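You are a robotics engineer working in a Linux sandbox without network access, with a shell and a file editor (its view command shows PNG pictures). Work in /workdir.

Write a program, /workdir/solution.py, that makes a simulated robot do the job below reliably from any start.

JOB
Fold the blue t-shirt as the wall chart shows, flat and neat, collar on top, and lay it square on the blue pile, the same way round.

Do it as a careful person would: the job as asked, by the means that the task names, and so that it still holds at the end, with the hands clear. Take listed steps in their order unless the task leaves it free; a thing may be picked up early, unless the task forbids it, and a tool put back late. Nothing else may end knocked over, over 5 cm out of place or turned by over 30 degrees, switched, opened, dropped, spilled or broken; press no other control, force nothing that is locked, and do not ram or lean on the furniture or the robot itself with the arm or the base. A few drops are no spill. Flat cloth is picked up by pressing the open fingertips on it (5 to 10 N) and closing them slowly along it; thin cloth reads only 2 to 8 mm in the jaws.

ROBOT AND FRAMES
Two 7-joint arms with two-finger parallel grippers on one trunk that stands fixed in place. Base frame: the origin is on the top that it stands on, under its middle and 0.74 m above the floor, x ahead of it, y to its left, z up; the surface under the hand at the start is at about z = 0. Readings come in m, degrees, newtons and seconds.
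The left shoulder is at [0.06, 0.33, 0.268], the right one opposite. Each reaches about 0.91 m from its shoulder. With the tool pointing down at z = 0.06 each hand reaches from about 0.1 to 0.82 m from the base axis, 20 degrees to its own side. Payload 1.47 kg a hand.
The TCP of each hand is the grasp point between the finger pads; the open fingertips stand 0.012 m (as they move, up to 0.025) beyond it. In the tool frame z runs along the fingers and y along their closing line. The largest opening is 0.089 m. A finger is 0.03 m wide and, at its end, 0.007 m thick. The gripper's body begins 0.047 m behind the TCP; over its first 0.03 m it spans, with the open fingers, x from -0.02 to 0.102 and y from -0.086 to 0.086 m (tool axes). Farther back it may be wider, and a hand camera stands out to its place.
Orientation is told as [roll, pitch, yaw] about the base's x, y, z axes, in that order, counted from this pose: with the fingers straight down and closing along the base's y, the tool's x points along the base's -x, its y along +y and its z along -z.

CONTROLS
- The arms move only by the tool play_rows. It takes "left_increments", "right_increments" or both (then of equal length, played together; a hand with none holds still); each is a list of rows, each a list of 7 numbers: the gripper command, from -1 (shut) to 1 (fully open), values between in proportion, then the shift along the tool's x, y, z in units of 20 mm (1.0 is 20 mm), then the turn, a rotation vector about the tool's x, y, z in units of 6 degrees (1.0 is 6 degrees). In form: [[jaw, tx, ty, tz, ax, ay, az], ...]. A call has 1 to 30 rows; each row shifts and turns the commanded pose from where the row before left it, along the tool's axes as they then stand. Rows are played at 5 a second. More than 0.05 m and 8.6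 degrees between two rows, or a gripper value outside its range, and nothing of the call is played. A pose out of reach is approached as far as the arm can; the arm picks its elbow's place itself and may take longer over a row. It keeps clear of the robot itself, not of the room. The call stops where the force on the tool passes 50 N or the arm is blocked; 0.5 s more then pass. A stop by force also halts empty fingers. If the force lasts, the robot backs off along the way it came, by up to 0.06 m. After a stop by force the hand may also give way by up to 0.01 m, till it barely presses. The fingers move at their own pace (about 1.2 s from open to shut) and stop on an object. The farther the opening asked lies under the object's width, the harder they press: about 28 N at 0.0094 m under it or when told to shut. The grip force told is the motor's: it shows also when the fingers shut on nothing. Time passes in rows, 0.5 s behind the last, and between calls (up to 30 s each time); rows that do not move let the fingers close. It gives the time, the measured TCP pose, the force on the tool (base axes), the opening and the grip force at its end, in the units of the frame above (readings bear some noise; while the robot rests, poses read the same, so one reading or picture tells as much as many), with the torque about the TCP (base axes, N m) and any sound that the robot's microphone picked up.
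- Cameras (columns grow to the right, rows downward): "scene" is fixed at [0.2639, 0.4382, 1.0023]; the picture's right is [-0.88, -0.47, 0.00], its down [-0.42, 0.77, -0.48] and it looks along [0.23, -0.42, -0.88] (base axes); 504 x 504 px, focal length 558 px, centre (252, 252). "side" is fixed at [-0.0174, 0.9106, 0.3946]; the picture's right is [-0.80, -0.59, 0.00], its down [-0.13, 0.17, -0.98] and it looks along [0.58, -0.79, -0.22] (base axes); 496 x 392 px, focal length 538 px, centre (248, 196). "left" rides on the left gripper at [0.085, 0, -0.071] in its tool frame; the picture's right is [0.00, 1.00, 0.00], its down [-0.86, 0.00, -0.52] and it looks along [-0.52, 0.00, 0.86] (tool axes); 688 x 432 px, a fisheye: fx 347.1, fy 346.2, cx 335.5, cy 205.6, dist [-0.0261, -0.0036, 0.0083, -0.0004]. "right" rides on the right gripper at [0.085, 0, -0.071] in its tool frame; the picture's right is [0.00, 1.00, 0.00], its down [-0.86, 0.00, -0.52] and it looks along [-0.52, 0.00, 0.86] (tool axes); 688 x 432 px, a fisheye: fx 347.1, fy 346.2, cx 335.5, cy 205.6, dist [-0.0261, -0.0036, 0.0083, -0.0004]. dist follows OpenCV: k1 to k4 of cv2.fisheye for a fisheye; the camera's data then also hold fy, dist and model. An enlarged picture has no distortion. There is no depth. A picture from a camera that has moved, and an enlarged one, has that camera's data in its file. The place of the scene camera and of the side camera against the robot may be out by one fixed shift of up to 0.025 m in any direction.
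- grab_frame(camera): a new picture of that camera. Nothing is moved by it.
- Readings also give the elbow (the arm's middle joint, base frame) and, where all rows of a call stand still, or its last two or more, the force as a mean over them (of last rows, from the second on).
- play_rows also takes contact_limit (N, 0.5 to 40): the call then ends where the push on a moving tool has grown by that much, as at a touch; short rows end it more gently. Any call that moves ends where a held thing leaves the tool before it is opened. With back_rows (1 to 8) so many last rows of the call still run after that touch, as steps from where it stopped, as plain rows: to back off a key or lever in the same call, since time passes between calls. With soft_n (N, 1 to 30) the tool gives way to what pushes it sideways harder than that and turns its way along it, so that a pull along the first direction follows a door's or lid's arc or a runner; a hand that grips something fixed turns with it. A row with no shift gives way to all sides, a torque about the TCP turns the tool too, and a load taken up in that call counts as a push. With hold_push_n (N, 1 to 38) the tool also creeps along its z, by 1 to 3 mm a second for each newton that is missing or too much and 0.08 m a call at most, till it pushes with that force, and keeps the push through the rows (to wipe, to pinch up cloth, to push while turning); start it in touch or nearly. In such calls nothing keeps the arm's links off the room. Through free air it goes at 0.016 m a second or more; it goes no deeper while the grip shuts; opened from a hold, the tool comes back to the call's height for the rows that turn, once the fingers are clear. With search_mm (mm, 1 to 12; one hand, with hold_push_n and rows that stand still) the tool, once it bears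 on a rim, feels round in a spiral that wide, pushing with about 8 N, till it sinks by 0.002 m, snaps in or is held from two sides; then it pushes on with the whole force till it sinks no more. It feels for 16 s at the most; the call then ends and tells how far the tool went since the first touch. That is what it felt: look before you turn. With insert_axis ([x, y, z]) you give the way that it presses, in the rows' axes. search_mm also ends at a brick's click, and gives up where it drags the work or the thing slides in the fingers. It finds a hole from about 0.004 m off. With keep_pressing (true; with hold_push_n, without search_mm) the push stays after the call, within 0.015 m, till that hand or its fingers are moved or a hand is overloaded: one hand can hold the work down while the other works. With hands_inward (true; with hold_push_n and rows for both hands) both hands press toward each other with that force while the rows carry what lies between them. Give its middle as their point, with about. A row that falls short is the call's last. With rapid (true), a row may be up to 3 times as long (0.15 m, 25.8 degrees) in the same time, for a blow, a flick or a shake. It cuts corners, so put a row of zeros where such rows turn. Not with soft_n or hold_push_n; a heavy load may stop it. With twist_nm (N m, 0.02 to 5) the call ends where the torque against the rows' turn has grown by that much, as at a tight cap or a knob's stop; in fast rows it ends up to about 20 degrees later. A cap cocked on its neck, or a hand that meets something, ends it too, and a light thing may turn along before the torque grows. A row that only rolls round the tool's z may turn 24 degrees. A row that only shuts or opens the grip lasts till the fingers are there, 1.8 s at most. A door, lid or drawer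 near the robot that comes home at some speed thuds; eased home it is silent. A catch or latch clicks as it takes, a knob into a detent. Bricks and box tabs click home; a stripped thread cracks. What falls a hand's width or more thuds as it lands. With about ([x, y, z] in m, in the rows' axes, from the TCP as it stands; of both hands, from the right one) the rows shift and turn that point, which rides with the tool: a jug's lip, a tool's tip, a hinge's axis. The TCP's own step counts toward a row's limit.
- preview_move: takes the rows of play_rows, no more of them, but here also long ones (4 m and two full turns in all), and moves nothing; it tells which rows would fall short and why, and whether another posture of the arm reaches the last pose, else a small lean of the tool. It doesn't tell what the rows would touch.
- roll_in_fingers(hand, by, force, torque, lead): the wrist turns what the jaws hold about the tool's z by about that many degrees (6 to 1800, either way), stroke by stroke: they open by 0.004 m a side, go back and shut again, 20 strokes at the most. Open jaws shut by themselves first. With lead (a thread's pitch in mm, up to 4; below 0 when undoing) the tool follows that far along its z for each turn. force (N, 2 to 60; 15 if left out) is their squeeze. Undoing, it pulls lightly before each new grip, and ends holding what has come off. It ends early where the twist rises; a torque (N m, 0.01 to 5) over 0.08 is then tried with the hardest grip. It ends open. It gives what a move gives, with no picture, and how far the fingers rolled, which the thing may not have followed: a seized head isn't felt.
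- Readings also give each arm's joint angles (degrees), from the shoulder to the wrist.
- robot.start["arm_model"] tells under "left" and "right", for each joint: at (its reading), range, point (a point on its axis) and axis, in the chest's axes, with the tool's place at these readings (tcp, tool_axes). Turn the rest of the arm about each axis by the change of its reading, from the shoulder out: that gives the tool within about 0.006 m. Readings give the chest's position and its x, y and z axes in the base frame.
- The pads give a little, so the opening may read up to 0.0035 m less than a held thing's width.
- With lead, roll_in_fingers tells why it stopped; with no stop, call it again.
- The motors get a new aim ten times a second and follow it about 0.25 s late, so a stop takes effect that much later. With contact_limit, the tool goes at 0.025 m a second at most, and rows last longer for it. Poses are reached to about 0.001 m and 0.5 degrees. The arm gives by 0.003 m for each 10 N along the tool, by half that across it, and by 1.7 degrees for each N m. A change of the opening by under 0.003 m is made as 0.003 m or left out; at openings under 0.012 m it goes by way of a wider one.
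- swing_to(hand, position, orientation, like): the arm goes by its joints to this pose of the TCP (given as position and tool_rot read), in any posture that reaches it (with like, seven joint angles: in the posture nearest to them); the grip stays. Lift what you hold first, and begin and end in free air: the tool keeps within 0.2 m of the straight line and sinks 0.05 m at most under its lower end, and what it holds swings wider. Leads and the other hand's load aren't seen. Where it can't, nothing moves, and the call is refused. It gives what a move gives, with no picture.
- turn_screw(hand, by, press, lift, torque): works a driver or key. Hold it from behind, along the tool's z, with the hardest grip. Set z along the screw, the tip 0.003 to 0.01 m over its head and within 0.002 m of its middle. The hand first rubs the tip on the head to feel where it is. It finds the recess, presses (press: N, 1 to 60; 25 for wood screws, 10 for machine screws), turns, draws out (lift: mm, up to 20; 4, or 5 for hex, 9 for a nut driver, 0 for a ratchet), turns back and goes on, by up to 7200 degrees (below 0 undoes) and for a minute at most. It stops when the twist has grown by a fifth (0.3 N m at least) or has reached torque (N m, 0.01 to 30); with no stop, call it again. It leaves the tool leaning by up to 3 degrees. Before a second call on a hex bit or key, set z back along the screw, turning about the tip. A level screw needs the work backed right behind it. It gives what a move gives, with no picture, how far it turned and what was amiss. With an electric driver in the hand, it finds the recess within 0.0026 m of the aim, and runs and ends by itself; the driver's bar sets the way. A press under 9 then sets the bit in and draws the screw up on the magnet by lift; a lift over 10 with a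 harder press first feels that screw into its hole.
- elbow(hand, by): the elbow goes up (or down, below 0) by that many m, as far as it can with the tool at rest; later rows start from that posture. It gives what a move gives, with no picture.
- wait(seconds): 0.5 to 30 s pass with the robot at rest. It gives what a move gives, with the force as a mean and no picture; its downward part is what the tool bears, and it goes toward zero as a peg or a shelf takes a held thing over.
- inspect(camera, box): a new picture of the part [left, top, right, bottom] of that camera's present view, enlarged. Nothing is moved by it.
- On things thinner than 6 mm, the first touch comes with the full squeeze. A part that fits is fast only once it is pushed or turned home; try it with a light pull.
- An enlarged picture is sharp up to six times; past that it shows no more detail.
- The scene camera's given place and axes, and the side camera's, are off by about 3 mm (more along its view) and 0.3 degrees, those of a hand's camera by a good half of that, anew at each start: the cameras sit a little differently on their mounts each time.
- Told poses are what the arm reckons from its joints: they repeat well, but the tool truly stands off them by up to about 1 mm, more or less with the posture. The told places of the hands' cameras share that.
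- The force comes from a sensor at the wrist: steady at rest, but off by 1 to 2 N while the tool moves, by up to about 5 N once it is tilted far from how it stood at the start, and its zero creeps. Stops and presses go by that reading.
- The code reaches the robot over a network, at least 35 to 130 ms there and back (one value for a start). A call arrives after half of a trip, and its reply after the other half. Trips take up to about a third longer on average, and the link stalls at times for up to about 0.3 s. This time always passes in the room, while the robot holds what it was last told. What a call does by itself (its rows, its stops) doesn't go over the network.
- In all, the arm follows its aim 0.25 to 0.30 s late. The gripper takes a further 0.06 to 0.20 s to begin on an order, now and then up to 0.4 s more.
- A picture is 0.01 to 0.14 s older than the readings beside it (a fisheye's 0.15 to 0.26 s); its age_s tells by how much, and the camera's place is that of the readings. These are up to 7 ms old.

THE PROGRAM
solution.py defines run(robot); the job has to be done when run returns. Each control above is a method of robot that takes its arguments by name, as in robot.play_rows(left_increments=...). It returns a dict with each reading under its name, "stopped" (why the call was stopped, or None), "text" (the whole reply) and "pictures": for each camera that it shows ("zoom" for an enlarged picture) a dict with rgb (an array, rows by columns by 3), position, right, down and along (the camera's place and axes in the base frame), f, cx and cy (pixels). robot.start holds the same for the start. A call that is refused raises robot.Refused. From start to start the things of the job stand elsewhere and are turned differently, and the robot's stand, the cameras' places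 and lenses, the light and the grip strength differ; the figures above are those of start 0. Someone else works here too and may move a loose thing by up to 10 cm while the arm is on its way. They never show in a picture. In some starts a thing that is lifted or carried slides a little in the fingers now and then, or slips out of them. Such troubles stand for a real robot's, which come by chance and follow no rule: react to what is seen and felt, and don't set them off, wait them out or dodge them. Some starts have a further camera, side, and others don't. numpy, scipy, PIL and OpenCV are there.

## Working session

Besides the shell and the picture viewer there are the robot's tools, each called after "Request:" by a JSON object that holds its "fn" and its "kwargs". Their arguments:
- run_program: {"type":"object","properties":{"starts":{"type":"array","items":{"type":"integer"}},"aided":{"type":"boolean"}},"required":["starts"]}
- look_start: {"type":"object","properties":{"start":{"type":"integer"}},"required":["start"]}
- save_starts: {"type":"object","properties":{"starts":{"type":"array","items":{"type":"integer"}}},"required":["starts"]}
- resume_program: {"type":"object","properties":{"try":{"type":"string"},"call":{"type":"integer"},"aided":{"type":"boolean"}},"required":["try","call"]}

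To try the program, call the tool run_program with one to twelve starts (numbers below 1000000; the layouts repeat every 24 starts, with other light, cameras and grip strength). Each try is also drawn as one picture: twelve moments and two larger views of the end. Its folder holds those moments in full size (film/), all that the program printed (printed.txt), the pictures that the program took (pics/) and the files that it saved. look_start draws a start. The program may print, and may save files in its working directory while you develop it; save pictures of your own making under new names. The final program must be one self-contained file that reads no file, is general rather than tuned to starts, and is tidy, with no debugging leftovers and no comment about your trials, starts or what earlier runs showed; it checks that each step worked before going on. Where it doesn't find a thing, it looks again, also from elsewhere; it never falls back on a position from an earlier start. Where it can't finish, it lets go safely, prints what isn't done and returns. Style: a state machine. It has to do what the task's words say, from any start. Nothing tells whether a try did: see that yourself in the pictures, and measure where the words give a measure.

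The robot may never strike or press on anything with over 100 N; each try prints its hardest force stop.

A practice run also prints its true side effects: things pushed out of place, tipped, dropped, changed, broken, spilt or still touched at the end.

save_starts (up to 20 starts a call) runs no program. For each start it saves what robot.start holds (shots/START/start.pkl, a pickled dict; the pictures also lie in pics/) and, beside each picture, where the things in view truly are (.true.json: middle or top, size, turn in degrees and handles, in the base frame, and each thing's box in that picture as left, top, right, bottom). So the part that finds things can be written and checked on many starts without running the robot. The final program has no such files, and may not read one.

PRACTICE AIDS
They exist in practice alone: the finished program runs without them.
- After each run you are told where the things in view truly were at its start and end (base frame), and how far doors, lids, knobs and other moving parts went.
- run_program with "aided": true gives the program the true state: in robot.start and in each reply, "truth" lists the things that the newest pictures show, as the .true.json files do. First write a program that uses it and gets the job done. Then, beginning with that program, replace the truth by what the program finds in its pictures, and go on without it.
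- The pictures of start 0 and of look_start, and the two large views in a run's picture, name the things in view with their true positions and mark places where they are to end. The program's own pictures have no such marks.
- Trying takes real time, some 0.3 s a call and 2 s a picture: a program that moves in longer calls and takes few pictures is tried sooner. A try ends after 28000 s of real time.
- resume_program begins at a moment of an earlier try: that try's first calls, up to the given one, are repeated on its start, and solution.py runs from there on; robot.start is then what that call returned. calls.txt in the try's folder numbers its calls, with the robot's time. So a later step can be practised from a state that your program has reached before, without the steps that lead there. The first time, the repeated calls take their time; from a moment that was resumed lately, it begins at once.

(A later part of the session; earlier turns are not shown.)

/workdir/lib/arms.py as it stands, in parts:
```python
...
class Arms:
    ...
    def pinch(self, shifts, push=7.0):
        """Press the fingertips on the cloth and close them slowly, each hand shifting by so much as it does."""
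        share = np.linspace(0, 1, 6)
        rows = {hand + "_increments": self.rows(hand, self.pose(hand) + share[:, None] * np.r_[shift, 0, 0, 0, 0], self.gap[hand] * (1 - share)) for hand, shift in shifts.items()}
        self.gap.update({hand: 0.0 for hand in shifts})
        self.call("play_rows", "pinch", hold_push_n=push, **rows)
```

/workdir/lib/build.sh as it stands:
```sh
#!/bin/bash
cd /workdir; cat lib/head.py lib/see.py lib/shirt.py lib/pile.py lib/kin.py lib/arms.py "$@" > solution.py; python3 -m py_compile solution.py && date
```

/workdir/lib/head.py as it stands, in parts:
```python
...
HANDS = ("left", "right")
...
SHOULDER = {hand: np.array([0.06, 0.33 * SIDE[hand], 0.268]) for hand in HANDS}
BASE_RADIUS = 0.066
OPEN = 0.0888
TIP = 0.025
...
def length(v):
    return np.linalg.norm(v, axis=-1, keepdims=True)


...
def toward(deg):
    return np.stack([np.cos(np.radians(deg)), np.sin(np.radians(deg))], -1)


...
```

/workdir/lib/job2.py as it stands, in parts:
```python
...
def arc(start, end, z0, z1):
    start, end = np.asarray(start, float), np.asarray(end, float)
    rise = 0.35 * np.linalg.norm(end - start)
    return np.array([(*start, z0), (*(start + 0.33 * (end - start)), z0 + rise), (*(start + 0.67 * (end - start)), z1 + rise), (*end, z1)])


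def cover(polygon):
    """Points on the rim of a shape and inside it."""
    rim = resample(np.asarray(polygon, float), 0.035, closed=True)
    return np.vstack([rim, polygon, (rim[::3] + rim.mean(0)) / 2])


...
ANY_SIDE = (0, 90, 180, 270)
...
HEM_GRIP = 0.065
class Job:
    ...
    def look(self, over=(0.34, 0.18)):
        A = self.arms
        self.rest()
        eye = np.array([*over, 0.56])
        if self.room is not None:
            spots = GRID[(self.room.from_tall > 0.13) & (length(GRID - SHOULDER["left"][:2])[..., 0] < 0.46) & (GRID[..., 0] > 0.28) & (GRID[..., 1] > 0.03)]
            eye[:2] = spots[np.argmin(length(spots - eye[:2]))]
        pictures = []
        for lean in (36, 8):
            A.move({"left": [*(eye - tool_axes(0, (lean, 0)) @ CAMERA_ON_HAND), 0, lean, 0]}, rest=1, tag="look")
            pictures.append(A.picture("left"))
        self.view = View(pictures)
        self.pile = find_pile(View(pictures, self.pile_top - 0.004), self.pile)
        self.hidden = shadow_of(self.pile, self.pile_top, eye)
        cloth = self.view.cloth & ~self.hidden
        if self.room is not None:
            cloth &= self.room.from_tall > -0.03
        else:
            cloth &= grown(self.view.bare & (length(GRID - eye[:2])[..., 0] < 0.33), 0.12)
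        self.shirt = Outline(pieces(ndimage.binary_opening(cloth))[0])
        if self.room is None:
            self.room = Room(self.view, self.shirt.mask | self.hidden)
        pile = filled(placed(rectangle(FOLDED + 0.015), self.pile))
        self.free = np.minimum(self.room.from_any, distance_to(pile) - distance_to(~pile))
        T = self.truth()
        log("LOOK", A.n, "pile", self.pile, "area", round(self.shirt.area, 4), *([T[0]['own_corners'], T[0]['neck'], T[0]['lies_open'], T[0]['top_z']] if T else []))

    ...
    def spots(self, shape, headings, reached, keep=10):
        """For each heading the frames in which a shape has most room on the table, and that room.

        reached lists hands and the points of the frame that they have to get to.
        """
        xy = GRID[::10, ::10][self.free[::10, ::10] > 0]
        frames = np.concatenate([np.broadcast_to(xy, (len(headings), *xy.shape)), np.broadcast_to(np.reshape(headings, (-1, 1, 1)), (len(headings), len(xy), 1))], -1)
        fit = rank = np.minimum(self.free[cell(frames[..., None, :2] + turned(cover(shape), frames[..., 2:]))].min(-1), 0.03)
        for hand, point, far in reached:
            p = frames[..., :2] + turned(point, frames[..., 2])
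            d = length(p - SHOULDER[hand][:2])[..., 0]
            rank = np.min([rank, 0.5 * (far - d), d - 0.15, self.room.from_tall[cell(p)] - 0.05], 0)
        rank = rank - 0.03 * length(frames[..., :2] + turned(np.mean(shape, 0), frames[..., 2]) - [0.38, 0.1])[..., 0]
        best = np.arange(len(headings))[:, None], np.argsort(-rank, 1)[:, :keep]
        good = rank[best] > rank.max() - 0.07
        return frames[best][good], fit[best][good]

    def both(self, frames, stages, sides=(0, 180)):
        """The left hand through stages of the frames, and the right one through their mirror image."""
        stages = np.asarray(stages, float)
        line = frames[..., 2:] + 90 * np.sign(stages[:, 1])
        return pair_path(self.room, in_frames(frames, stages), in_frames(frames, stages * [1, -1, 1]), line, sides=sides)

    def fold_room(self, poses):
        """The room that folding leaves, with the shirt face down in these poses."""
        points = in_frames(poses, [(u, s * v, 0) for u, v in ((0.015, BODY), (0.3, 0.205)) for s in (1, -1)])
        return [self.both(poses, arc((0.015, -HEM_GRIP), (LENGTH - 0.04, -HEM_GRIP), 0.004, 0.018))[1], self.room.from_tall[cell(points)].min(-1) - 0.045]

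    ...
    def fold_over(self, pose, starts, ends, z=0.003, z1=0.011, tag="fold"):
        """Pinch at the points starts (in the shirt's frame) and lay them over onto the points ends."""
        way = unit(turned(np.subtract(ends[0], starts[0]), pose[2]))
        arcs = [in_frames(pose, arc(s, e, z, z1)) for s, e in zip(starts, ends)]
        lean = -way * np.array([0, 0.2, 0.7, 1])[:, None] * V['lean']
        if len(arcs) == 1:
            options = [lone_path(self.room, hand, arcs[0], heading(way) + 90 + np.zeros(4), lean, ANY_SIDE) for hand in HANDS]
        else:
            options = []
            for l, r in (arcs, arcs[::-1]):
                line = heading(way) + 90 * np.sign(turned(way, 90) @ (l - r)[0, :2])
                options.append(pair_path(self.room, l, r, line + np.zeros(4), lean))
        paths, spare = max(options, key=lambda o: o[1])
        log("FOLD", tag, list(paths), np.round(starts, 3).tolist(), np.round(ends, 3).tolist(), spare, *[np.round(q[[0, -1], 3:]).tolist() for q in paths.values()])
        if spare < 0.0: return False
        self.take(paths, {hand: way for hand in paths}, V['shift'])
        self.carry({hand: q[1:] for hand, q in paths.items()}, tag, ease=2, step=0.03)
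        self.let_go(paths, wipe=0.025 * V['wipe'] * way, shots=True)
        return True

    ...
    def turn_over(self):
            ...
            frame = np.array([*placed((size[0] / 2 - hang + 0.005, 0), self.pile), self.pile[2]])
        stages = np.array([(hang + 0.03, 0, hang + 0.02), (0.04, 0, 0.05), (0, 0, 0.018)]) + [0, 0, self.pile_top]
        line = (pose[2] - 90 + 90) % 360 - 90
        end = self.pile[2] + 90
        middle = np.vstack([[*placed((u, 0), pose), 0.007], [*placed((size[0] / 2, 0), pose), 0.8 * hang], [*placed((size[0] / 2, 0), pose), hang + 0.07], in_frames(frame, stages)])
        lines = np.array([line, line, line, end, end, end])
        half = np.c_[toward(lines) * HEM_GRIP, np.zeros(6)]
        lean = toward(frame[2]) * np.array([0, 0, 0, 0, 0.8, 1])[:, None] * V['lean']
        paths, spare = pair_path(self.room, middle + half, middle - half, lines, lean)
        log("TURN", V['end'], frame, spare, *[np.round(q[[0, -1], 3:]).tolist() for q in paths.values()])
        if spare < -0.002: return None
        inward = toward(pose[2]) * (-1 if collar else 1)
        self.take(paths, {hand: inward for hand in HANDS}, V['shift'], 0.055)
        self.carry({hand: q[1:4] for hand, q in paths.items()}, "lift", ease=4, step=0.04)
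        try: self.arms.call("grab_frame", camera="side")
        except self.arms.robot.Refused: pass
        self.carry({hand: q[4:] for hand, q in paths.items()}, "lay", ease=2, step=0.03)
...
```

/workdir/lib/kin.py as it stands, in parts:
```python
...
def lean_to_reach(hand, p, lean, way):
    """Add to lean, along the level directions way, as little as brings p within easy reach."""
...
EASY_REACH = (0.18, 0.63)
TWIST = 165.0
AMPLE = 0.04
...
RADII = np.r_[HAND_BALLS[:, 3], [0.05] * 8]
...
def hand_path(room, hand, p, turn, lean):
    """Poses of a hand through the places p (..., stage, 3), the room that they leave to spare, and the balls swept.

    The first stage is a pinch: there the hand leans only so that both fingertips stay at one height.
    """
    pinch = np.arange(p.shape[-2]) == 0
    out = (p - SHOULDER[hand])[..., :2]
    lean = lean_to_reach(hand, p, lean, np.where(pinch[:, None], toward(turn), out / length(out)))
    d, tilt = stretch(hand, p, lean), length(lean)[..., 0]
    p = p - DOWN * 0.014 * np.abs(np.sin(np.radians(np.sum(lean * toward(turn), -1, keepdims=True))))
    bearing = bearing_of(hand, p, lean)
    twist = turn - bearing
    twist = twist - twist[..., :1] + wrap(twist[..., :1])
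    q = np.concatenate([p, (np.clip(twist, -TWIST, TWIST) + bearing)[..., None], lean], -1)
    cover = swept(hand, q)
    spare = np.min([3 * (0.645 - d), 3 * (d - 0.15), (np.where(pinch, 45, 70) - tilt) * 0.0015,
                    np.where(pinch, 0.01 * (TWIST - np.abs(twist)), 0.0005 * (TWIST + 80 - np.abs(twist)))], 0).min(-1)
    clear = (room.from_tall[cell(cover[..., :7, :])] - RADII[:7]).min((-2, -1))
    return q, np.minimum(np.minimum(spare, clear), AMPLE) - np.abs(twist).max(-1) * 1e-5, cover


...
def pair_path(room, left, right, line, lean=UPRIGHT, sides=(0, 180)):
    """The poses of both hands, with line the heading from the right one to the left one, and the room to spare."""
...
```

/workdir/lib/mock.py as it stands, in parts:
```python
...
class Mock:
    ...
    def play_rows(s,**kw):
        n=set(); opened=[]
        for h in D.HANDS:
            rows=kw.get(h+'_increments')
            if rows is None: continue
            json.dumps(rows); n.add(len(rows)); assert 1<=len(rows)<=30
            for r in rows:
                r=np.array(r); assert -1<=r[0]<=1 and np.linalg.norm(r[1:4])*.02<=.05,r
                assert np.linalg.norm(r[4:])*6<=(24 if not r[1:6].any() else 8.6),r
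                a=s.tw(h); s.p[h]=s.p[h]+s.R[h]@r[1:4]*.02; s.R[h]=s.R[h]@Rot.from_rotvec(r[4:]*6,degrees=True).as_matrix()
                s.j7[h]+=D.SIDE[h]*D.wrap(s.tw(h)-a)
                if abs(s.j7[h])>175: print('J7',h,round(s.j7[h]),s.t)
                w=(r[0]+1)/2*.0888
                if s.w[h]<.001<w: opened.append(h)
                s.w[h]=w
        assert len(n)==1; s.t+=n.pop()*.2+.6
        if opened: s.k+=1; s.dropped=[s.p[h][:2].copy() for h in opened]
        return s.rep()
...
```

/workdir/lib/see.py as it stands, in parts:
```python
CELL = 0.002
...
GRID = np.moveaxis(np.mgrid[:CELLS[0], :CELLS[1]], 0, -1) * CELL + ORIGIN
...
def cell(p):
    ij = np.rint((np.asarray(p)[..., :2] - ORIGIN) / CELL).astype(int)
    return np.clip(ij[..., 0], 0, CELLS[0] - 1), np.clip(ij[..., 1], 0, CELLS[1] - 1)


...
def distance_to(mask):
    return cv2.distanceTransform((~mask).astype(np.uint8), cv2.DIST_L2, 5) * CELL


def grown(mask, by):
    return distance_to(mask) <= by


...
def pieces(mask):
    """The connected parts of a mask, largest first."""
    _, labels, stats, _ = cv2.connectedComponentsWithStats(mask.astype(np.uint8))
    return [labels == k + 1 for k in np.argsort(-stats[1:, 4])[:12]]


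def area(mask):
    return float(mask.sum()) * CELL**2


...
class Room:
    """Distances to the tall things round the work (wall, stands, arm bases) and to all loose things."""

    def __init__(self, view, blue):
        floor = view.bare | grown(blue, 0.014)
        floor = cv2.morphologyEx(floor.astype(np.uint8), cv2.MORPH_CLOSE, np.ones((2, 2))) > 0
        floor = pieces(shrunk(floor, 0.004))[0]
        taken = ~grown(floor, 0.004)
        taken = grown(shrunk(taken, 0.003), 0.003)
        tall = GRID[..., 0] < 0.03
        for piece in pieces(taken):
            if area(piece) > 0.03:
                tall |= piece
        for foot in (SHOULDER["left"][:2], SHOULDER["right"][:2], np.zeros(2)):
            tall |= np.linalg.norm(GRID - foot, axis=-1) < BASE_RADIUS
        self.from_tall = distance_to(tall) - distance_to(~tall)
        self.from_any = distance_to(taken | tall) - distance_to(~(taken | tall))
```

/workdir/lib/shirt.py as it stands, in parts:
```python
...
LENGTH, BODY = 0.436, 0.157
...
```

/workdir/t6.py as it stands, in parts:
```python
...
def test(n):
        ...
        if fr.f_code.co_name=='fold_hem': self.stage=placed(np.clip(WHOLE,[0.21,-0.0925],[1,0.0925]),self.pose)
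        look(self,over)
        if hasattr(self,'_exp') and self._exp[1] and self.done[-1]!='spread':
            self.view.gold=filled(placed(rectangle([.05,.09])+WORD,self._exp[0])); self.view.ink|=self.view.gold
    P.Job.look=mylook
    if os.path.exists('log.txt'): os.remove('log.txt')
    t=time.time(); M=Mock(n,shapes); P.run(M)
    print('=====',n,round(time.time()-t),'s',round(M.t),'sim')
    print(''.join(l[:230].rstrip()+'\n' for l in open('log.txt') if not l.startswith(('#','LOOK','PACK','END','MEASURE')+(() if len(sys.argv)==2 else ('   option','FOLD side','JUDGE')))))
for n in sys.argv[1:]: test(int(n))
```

View /workdir/v/a.png

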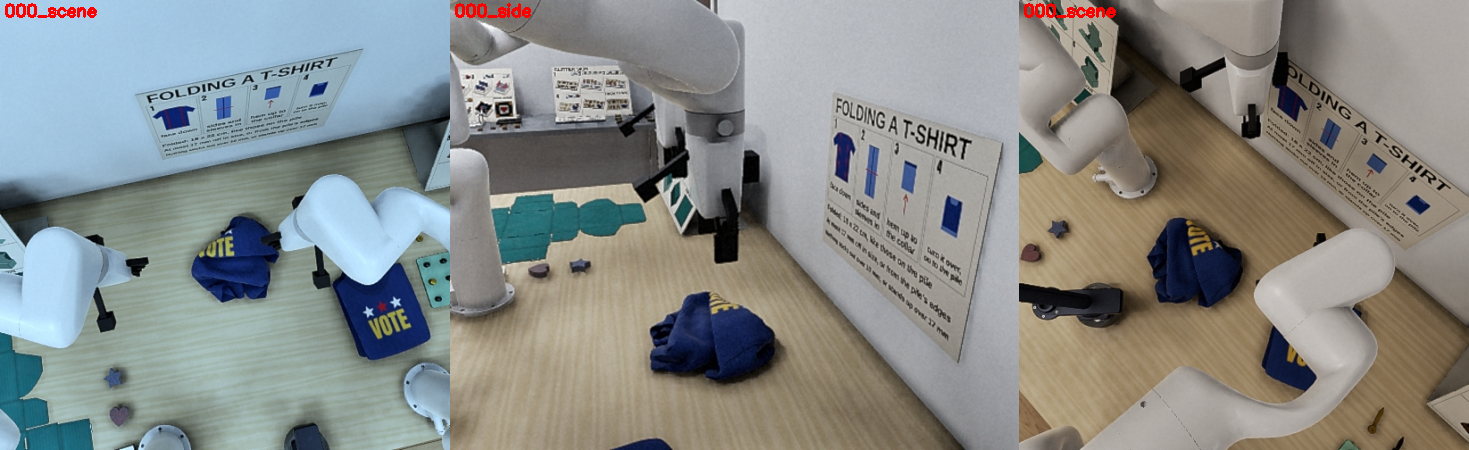

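```bash
cd /workdir; python3 - <<'EOF'
s=open('lib/see.py').read()
i=s.index('        tall = GRID[..., 0] < 0.03')
s=s[:i]+'''        from_base = np.min([length(GRID - SHOULDER[hand][:2])[..., 0] for hand in HANDS], 0)
        tall = np.any([piece for piece in pieces(taken) if area(piece) > 0.03], 0) & (GRID[..., 0] > 0.08) & (from_base > 0.11)
        tall |= length(GRID)[..., 0] < MAST_RADIUS
        self.from_tall = signed_distance(tall)
        self.from_any = signed_distance(taken | tall | (from_base < BASE_RADIUS) | (GRID[..., 0] < 0.03))
        slope = np.stack(np.gradient(ndimage.gaussian_filter(self.from_tall, 5), CELL), -1)
        self.shy = -slope * np.clip((0.1 - self.from_tall) * 400, 0, 28)[..., None]
'''
s=s.replace('''def grown(''','''def signed_distance(mask):
    return distance_to(mask) - distance_to(~mask)


def grown(''')
s=s.replace('"""Distances to the tall things round the work (wall, stands, arm bases) and to all loose things."""','"""Distances to the tall things round the work and to all things, and the lean that keeps a hand off the tall ones."""')
open('lib/see.py','w').write(s)
s=open('lib/head.py').read()
s=s.replace("BASE_RADIUS = 0.066\n","BASE_RADIUS, BASE_HEIGHT, MAST_RADIUS = 0.066, 0.35, 0.05\n")
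open('lib/head.py','w').write(s)
s=open('lib/kin.py').read()
s=s.replace('''    lean = lean_to_reach(hand, p, lean, np.where(pinch[:, None], toward(turn), out / length(out)))
''','''    shy, ridge = room.shy[cell(p)], toward(turn)
    lean = lean + np.where(pinch[:, None], ridge * np.sum(shy * ridge, -1, keepdims=True), shy)
    lean = lean_to_reach(hand, p, lean, np.where(pinch[:, None], ridge, out / length(out)))
''')
s=s.replace("np.sum(lean * toward(turn), -1","np.sum(lean * ridge, -1")
s=s.replace('''    clear = (room.from_tall[cell(cover[..., :7, :])] - RADII[:7]).min((-2, -1))
''','''    ends = cover[..., :7, :]
    beside = length(np.stack([ends[..., 0], np.abs(ends[..., 1])], -1) - SHOULDER["left"][:2])[..., 0]
    from_base = np.hypot(np.maximum(beside - BASE_RADIUS, 0), np.maximum(ends[..., 2] - BASE_HEIGHT, 0))
    clear = np.minimum((np.minimum(room.from_tall[cell(ends)], from_base) - RADII[:7]).min((-2, -1)), beside[..., 5].min(-1) - 0.1)
''')
s=s.replace("TWIST = 165.0","TWIST = 160.0")
open('lib/kin.py','w').write(s)
s=open('lib/job2.py').read()
s=s.replace("distance_to(pile) - distance_to(~pile))","signed_distance(pile))")
s=s.replace("d - 0.15, self.room.from_tall[cell(p)] - 0.05]","d - 0.12, self.room.from_tall[cell(p)] - 0.025]")
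s=s.replace("""        return [self.both(poses, arc((0.015, -HEM_GRIP), (LENGTH - 0.04, -HEM_GRIP), 0.004, 0.018))[1], self.room.from_tall[cell(points)].min(-1) - 0.045]""",
"""        return [self.both(poses, arc((0.015, -HEM_GRIP), (LENGTH - 0.04, -HEM_GRIP), 0.004, 0.018), ANY_SIDE)[1], self.room.from_tall[cell(points)].min(-1) - 0.025]""")
s=s.replace("options.append(pair_path(self.room, l, r, line + np.zeros(4), lean))","options.append(pair_path(self.room, l, r, line + np.zeros(4), lean, ANY_SIDE))")
s=s.replace("paths, spare = pair_path(self.room, middle + half, middle - half, lines, lean)","paths, spare = pair_path(self.room, middle + half, middle - half, lines, lean, ANY_SIDE)")
open('lib/job2.py','w').write(s)
s=open('lib/mock.py').read()
s=s.replace("if abs(s.j7[h])>175: print('J7',h,round(s.j7[h]),s.t)","pass")
open('lib/mock.py','w').write(s)
s=open('t6.py').read()
i=s.index("    print(''.join")
s=s[:i]+'''    L=[l for l in open('log.txt') if not l.startswith(('#','LOOK','PACK','END','MEASURE'))]
    if len(sys.argv)==2: print(''.join(l[:200].rstrip()+'\\n' for l in L[:45]))
    else:
        out=[]
        for l in L:
            w=l.split(); g=re.findall(r'\\[[^\\]]*\\]',l)
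            if w[0]=='STRING': out.append('str')
            elif w[0]=='RELAY': out.append(w[1]+' '+' '.join(g[2:4]).replace('0.','.'))
            elif w[0]=='FOLD': out.append(w[1]+re.search(r'\\]\\] (-?\\d\\.\\d\\d\\d)',l+' ]] 0.000')[1])
            elif w[0]=='TURN': out.append('TURN '+re.search(r'\\] (\\S{5,6})',l)[1])
            elif w[0] in('Traceback','SLIPPED'): out.append(''.join(L[-4:]))
        print(re.sub(' +',' ',' | '.join(out[:14])))
for n in sys.argv[1:]: test(int(n))
'''
open('t6.py','w').write(s)
EOF
lib/build.sh lib/job2.py; python3 t6.py 5 0 4 8 11 19 21 22
```

```text
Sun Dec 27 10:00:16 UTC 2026
===== 5 6 s 207 sim
str | spread [.22 .11 . ] [.037 .03 ] | top [ .4 .27 26. ] [.032 .03 .04 ] | hem [ .56 .15 16. ] [.024 .03 .025 .051] | side0.040 | side0.040 | side0.040 | side0.030 | hem0.024 | TURN -0.002
===== 0 5 s 240 sim
str | spread [ .6 .25 18. ] [.031 .03 ] | top [ .56 .25 18. ] [.039 .03 .035] | hem [ .6 .31 17. ] [.02 .03 .014 .039] | side0.040 | side0.039 | side0.039 | side0.016 | hem0.014 | TURN 0.0177
===== 4 6 s 236 sim
str | spread [ .52 .25 18. ] [.03 .03] | top [ .52 .21 17. ] [.03 .03 .04] | hem [ .54 .15 16. ] [.017 .024 .018 .027] | side0.039 | side0.039 | side0.039 | side0.036 | hem0.020 | TURN 0.0153
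===== 8 6 s 242 sim
str | spread [ .58 .35 18. ] [.04 .03] | top [ .58 .37 18. ] [.04 .03 .04] | hem [ .62 .35 17. ] [.004 .022 .011 .075] | side0.040 | side0.031 | side0.039 | side0.017 | hem0.010 | TURN 0.0160
===== 11 5 s 211 sim
str | spread [ .48 .23 18. ] [.021 .03 ] | top [ .5 .23 18. ] [.015 .028 .018] | hem [ .34 .31 26. ] [.018 .03 .009 .029] | side0.017 | side0.005 | side0.017 | side0.018 | hem0.015 | TURN -0.033
===== 19 5 s 236 sim
str | spread [ .6 .21 18. ] [.04 .03] | top [ .58 .25 18. ] [.039 .03 .04 ] | hem [ .62 .21 17. ] [.029 .029 .033 .075] | side0.040 | side0.039 | side0.040 | side0.017 | hem0.032 | TURN 0.0175
===== 21 5 s 240 sim
str | spread [ .58 .21 18. ] [.04 .03] | top [ .56 .25 18. ] [.039 .03 .032] | hem [ .58 .19 16. ] [.02 .03 .019 .031] | side0.040 | side0.039 | side0.039 | side0.017 | hem0.018 | TURN 0.0177
===== 22 6 s 235 sim
str | spread [ .54 .23 18. ] [.025 .03 ] | top [ .54 .25 18. ] [.025 .03 .029] | hem [ .54 .15 16. ] [.017 .03 .019 .029] | side0.039 | side0.039 | side0.039 | side0.038 | hem0.021 | TURN 0.0175
```

```bash
cd /workdir; ls; wc -l lib/*.py
```

```text
__pycache__
e1.py
e2.py
e3.py
e4.py
lib
log.txt
pics
runs
shots
solution.py
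start0
t.py
t2.py
t3.py
t4.py
t5.py
t6.py
v
   79 lib/arms.py
  108 lib/base.py
   29 lib/cam.py
   34 lib/dev.py
   53 lib/head.py
  418 lib/job1.py
  441 lib/job2.py
  149 lib/kin.py
   55 lib/mock.py
   13 lib/mont.py
   39 lib/pile.py
  100 lib/see.py
   89 lib/shape.py
  111 lib/shirt.py
   34 lib/vis.py
 1752 total
```

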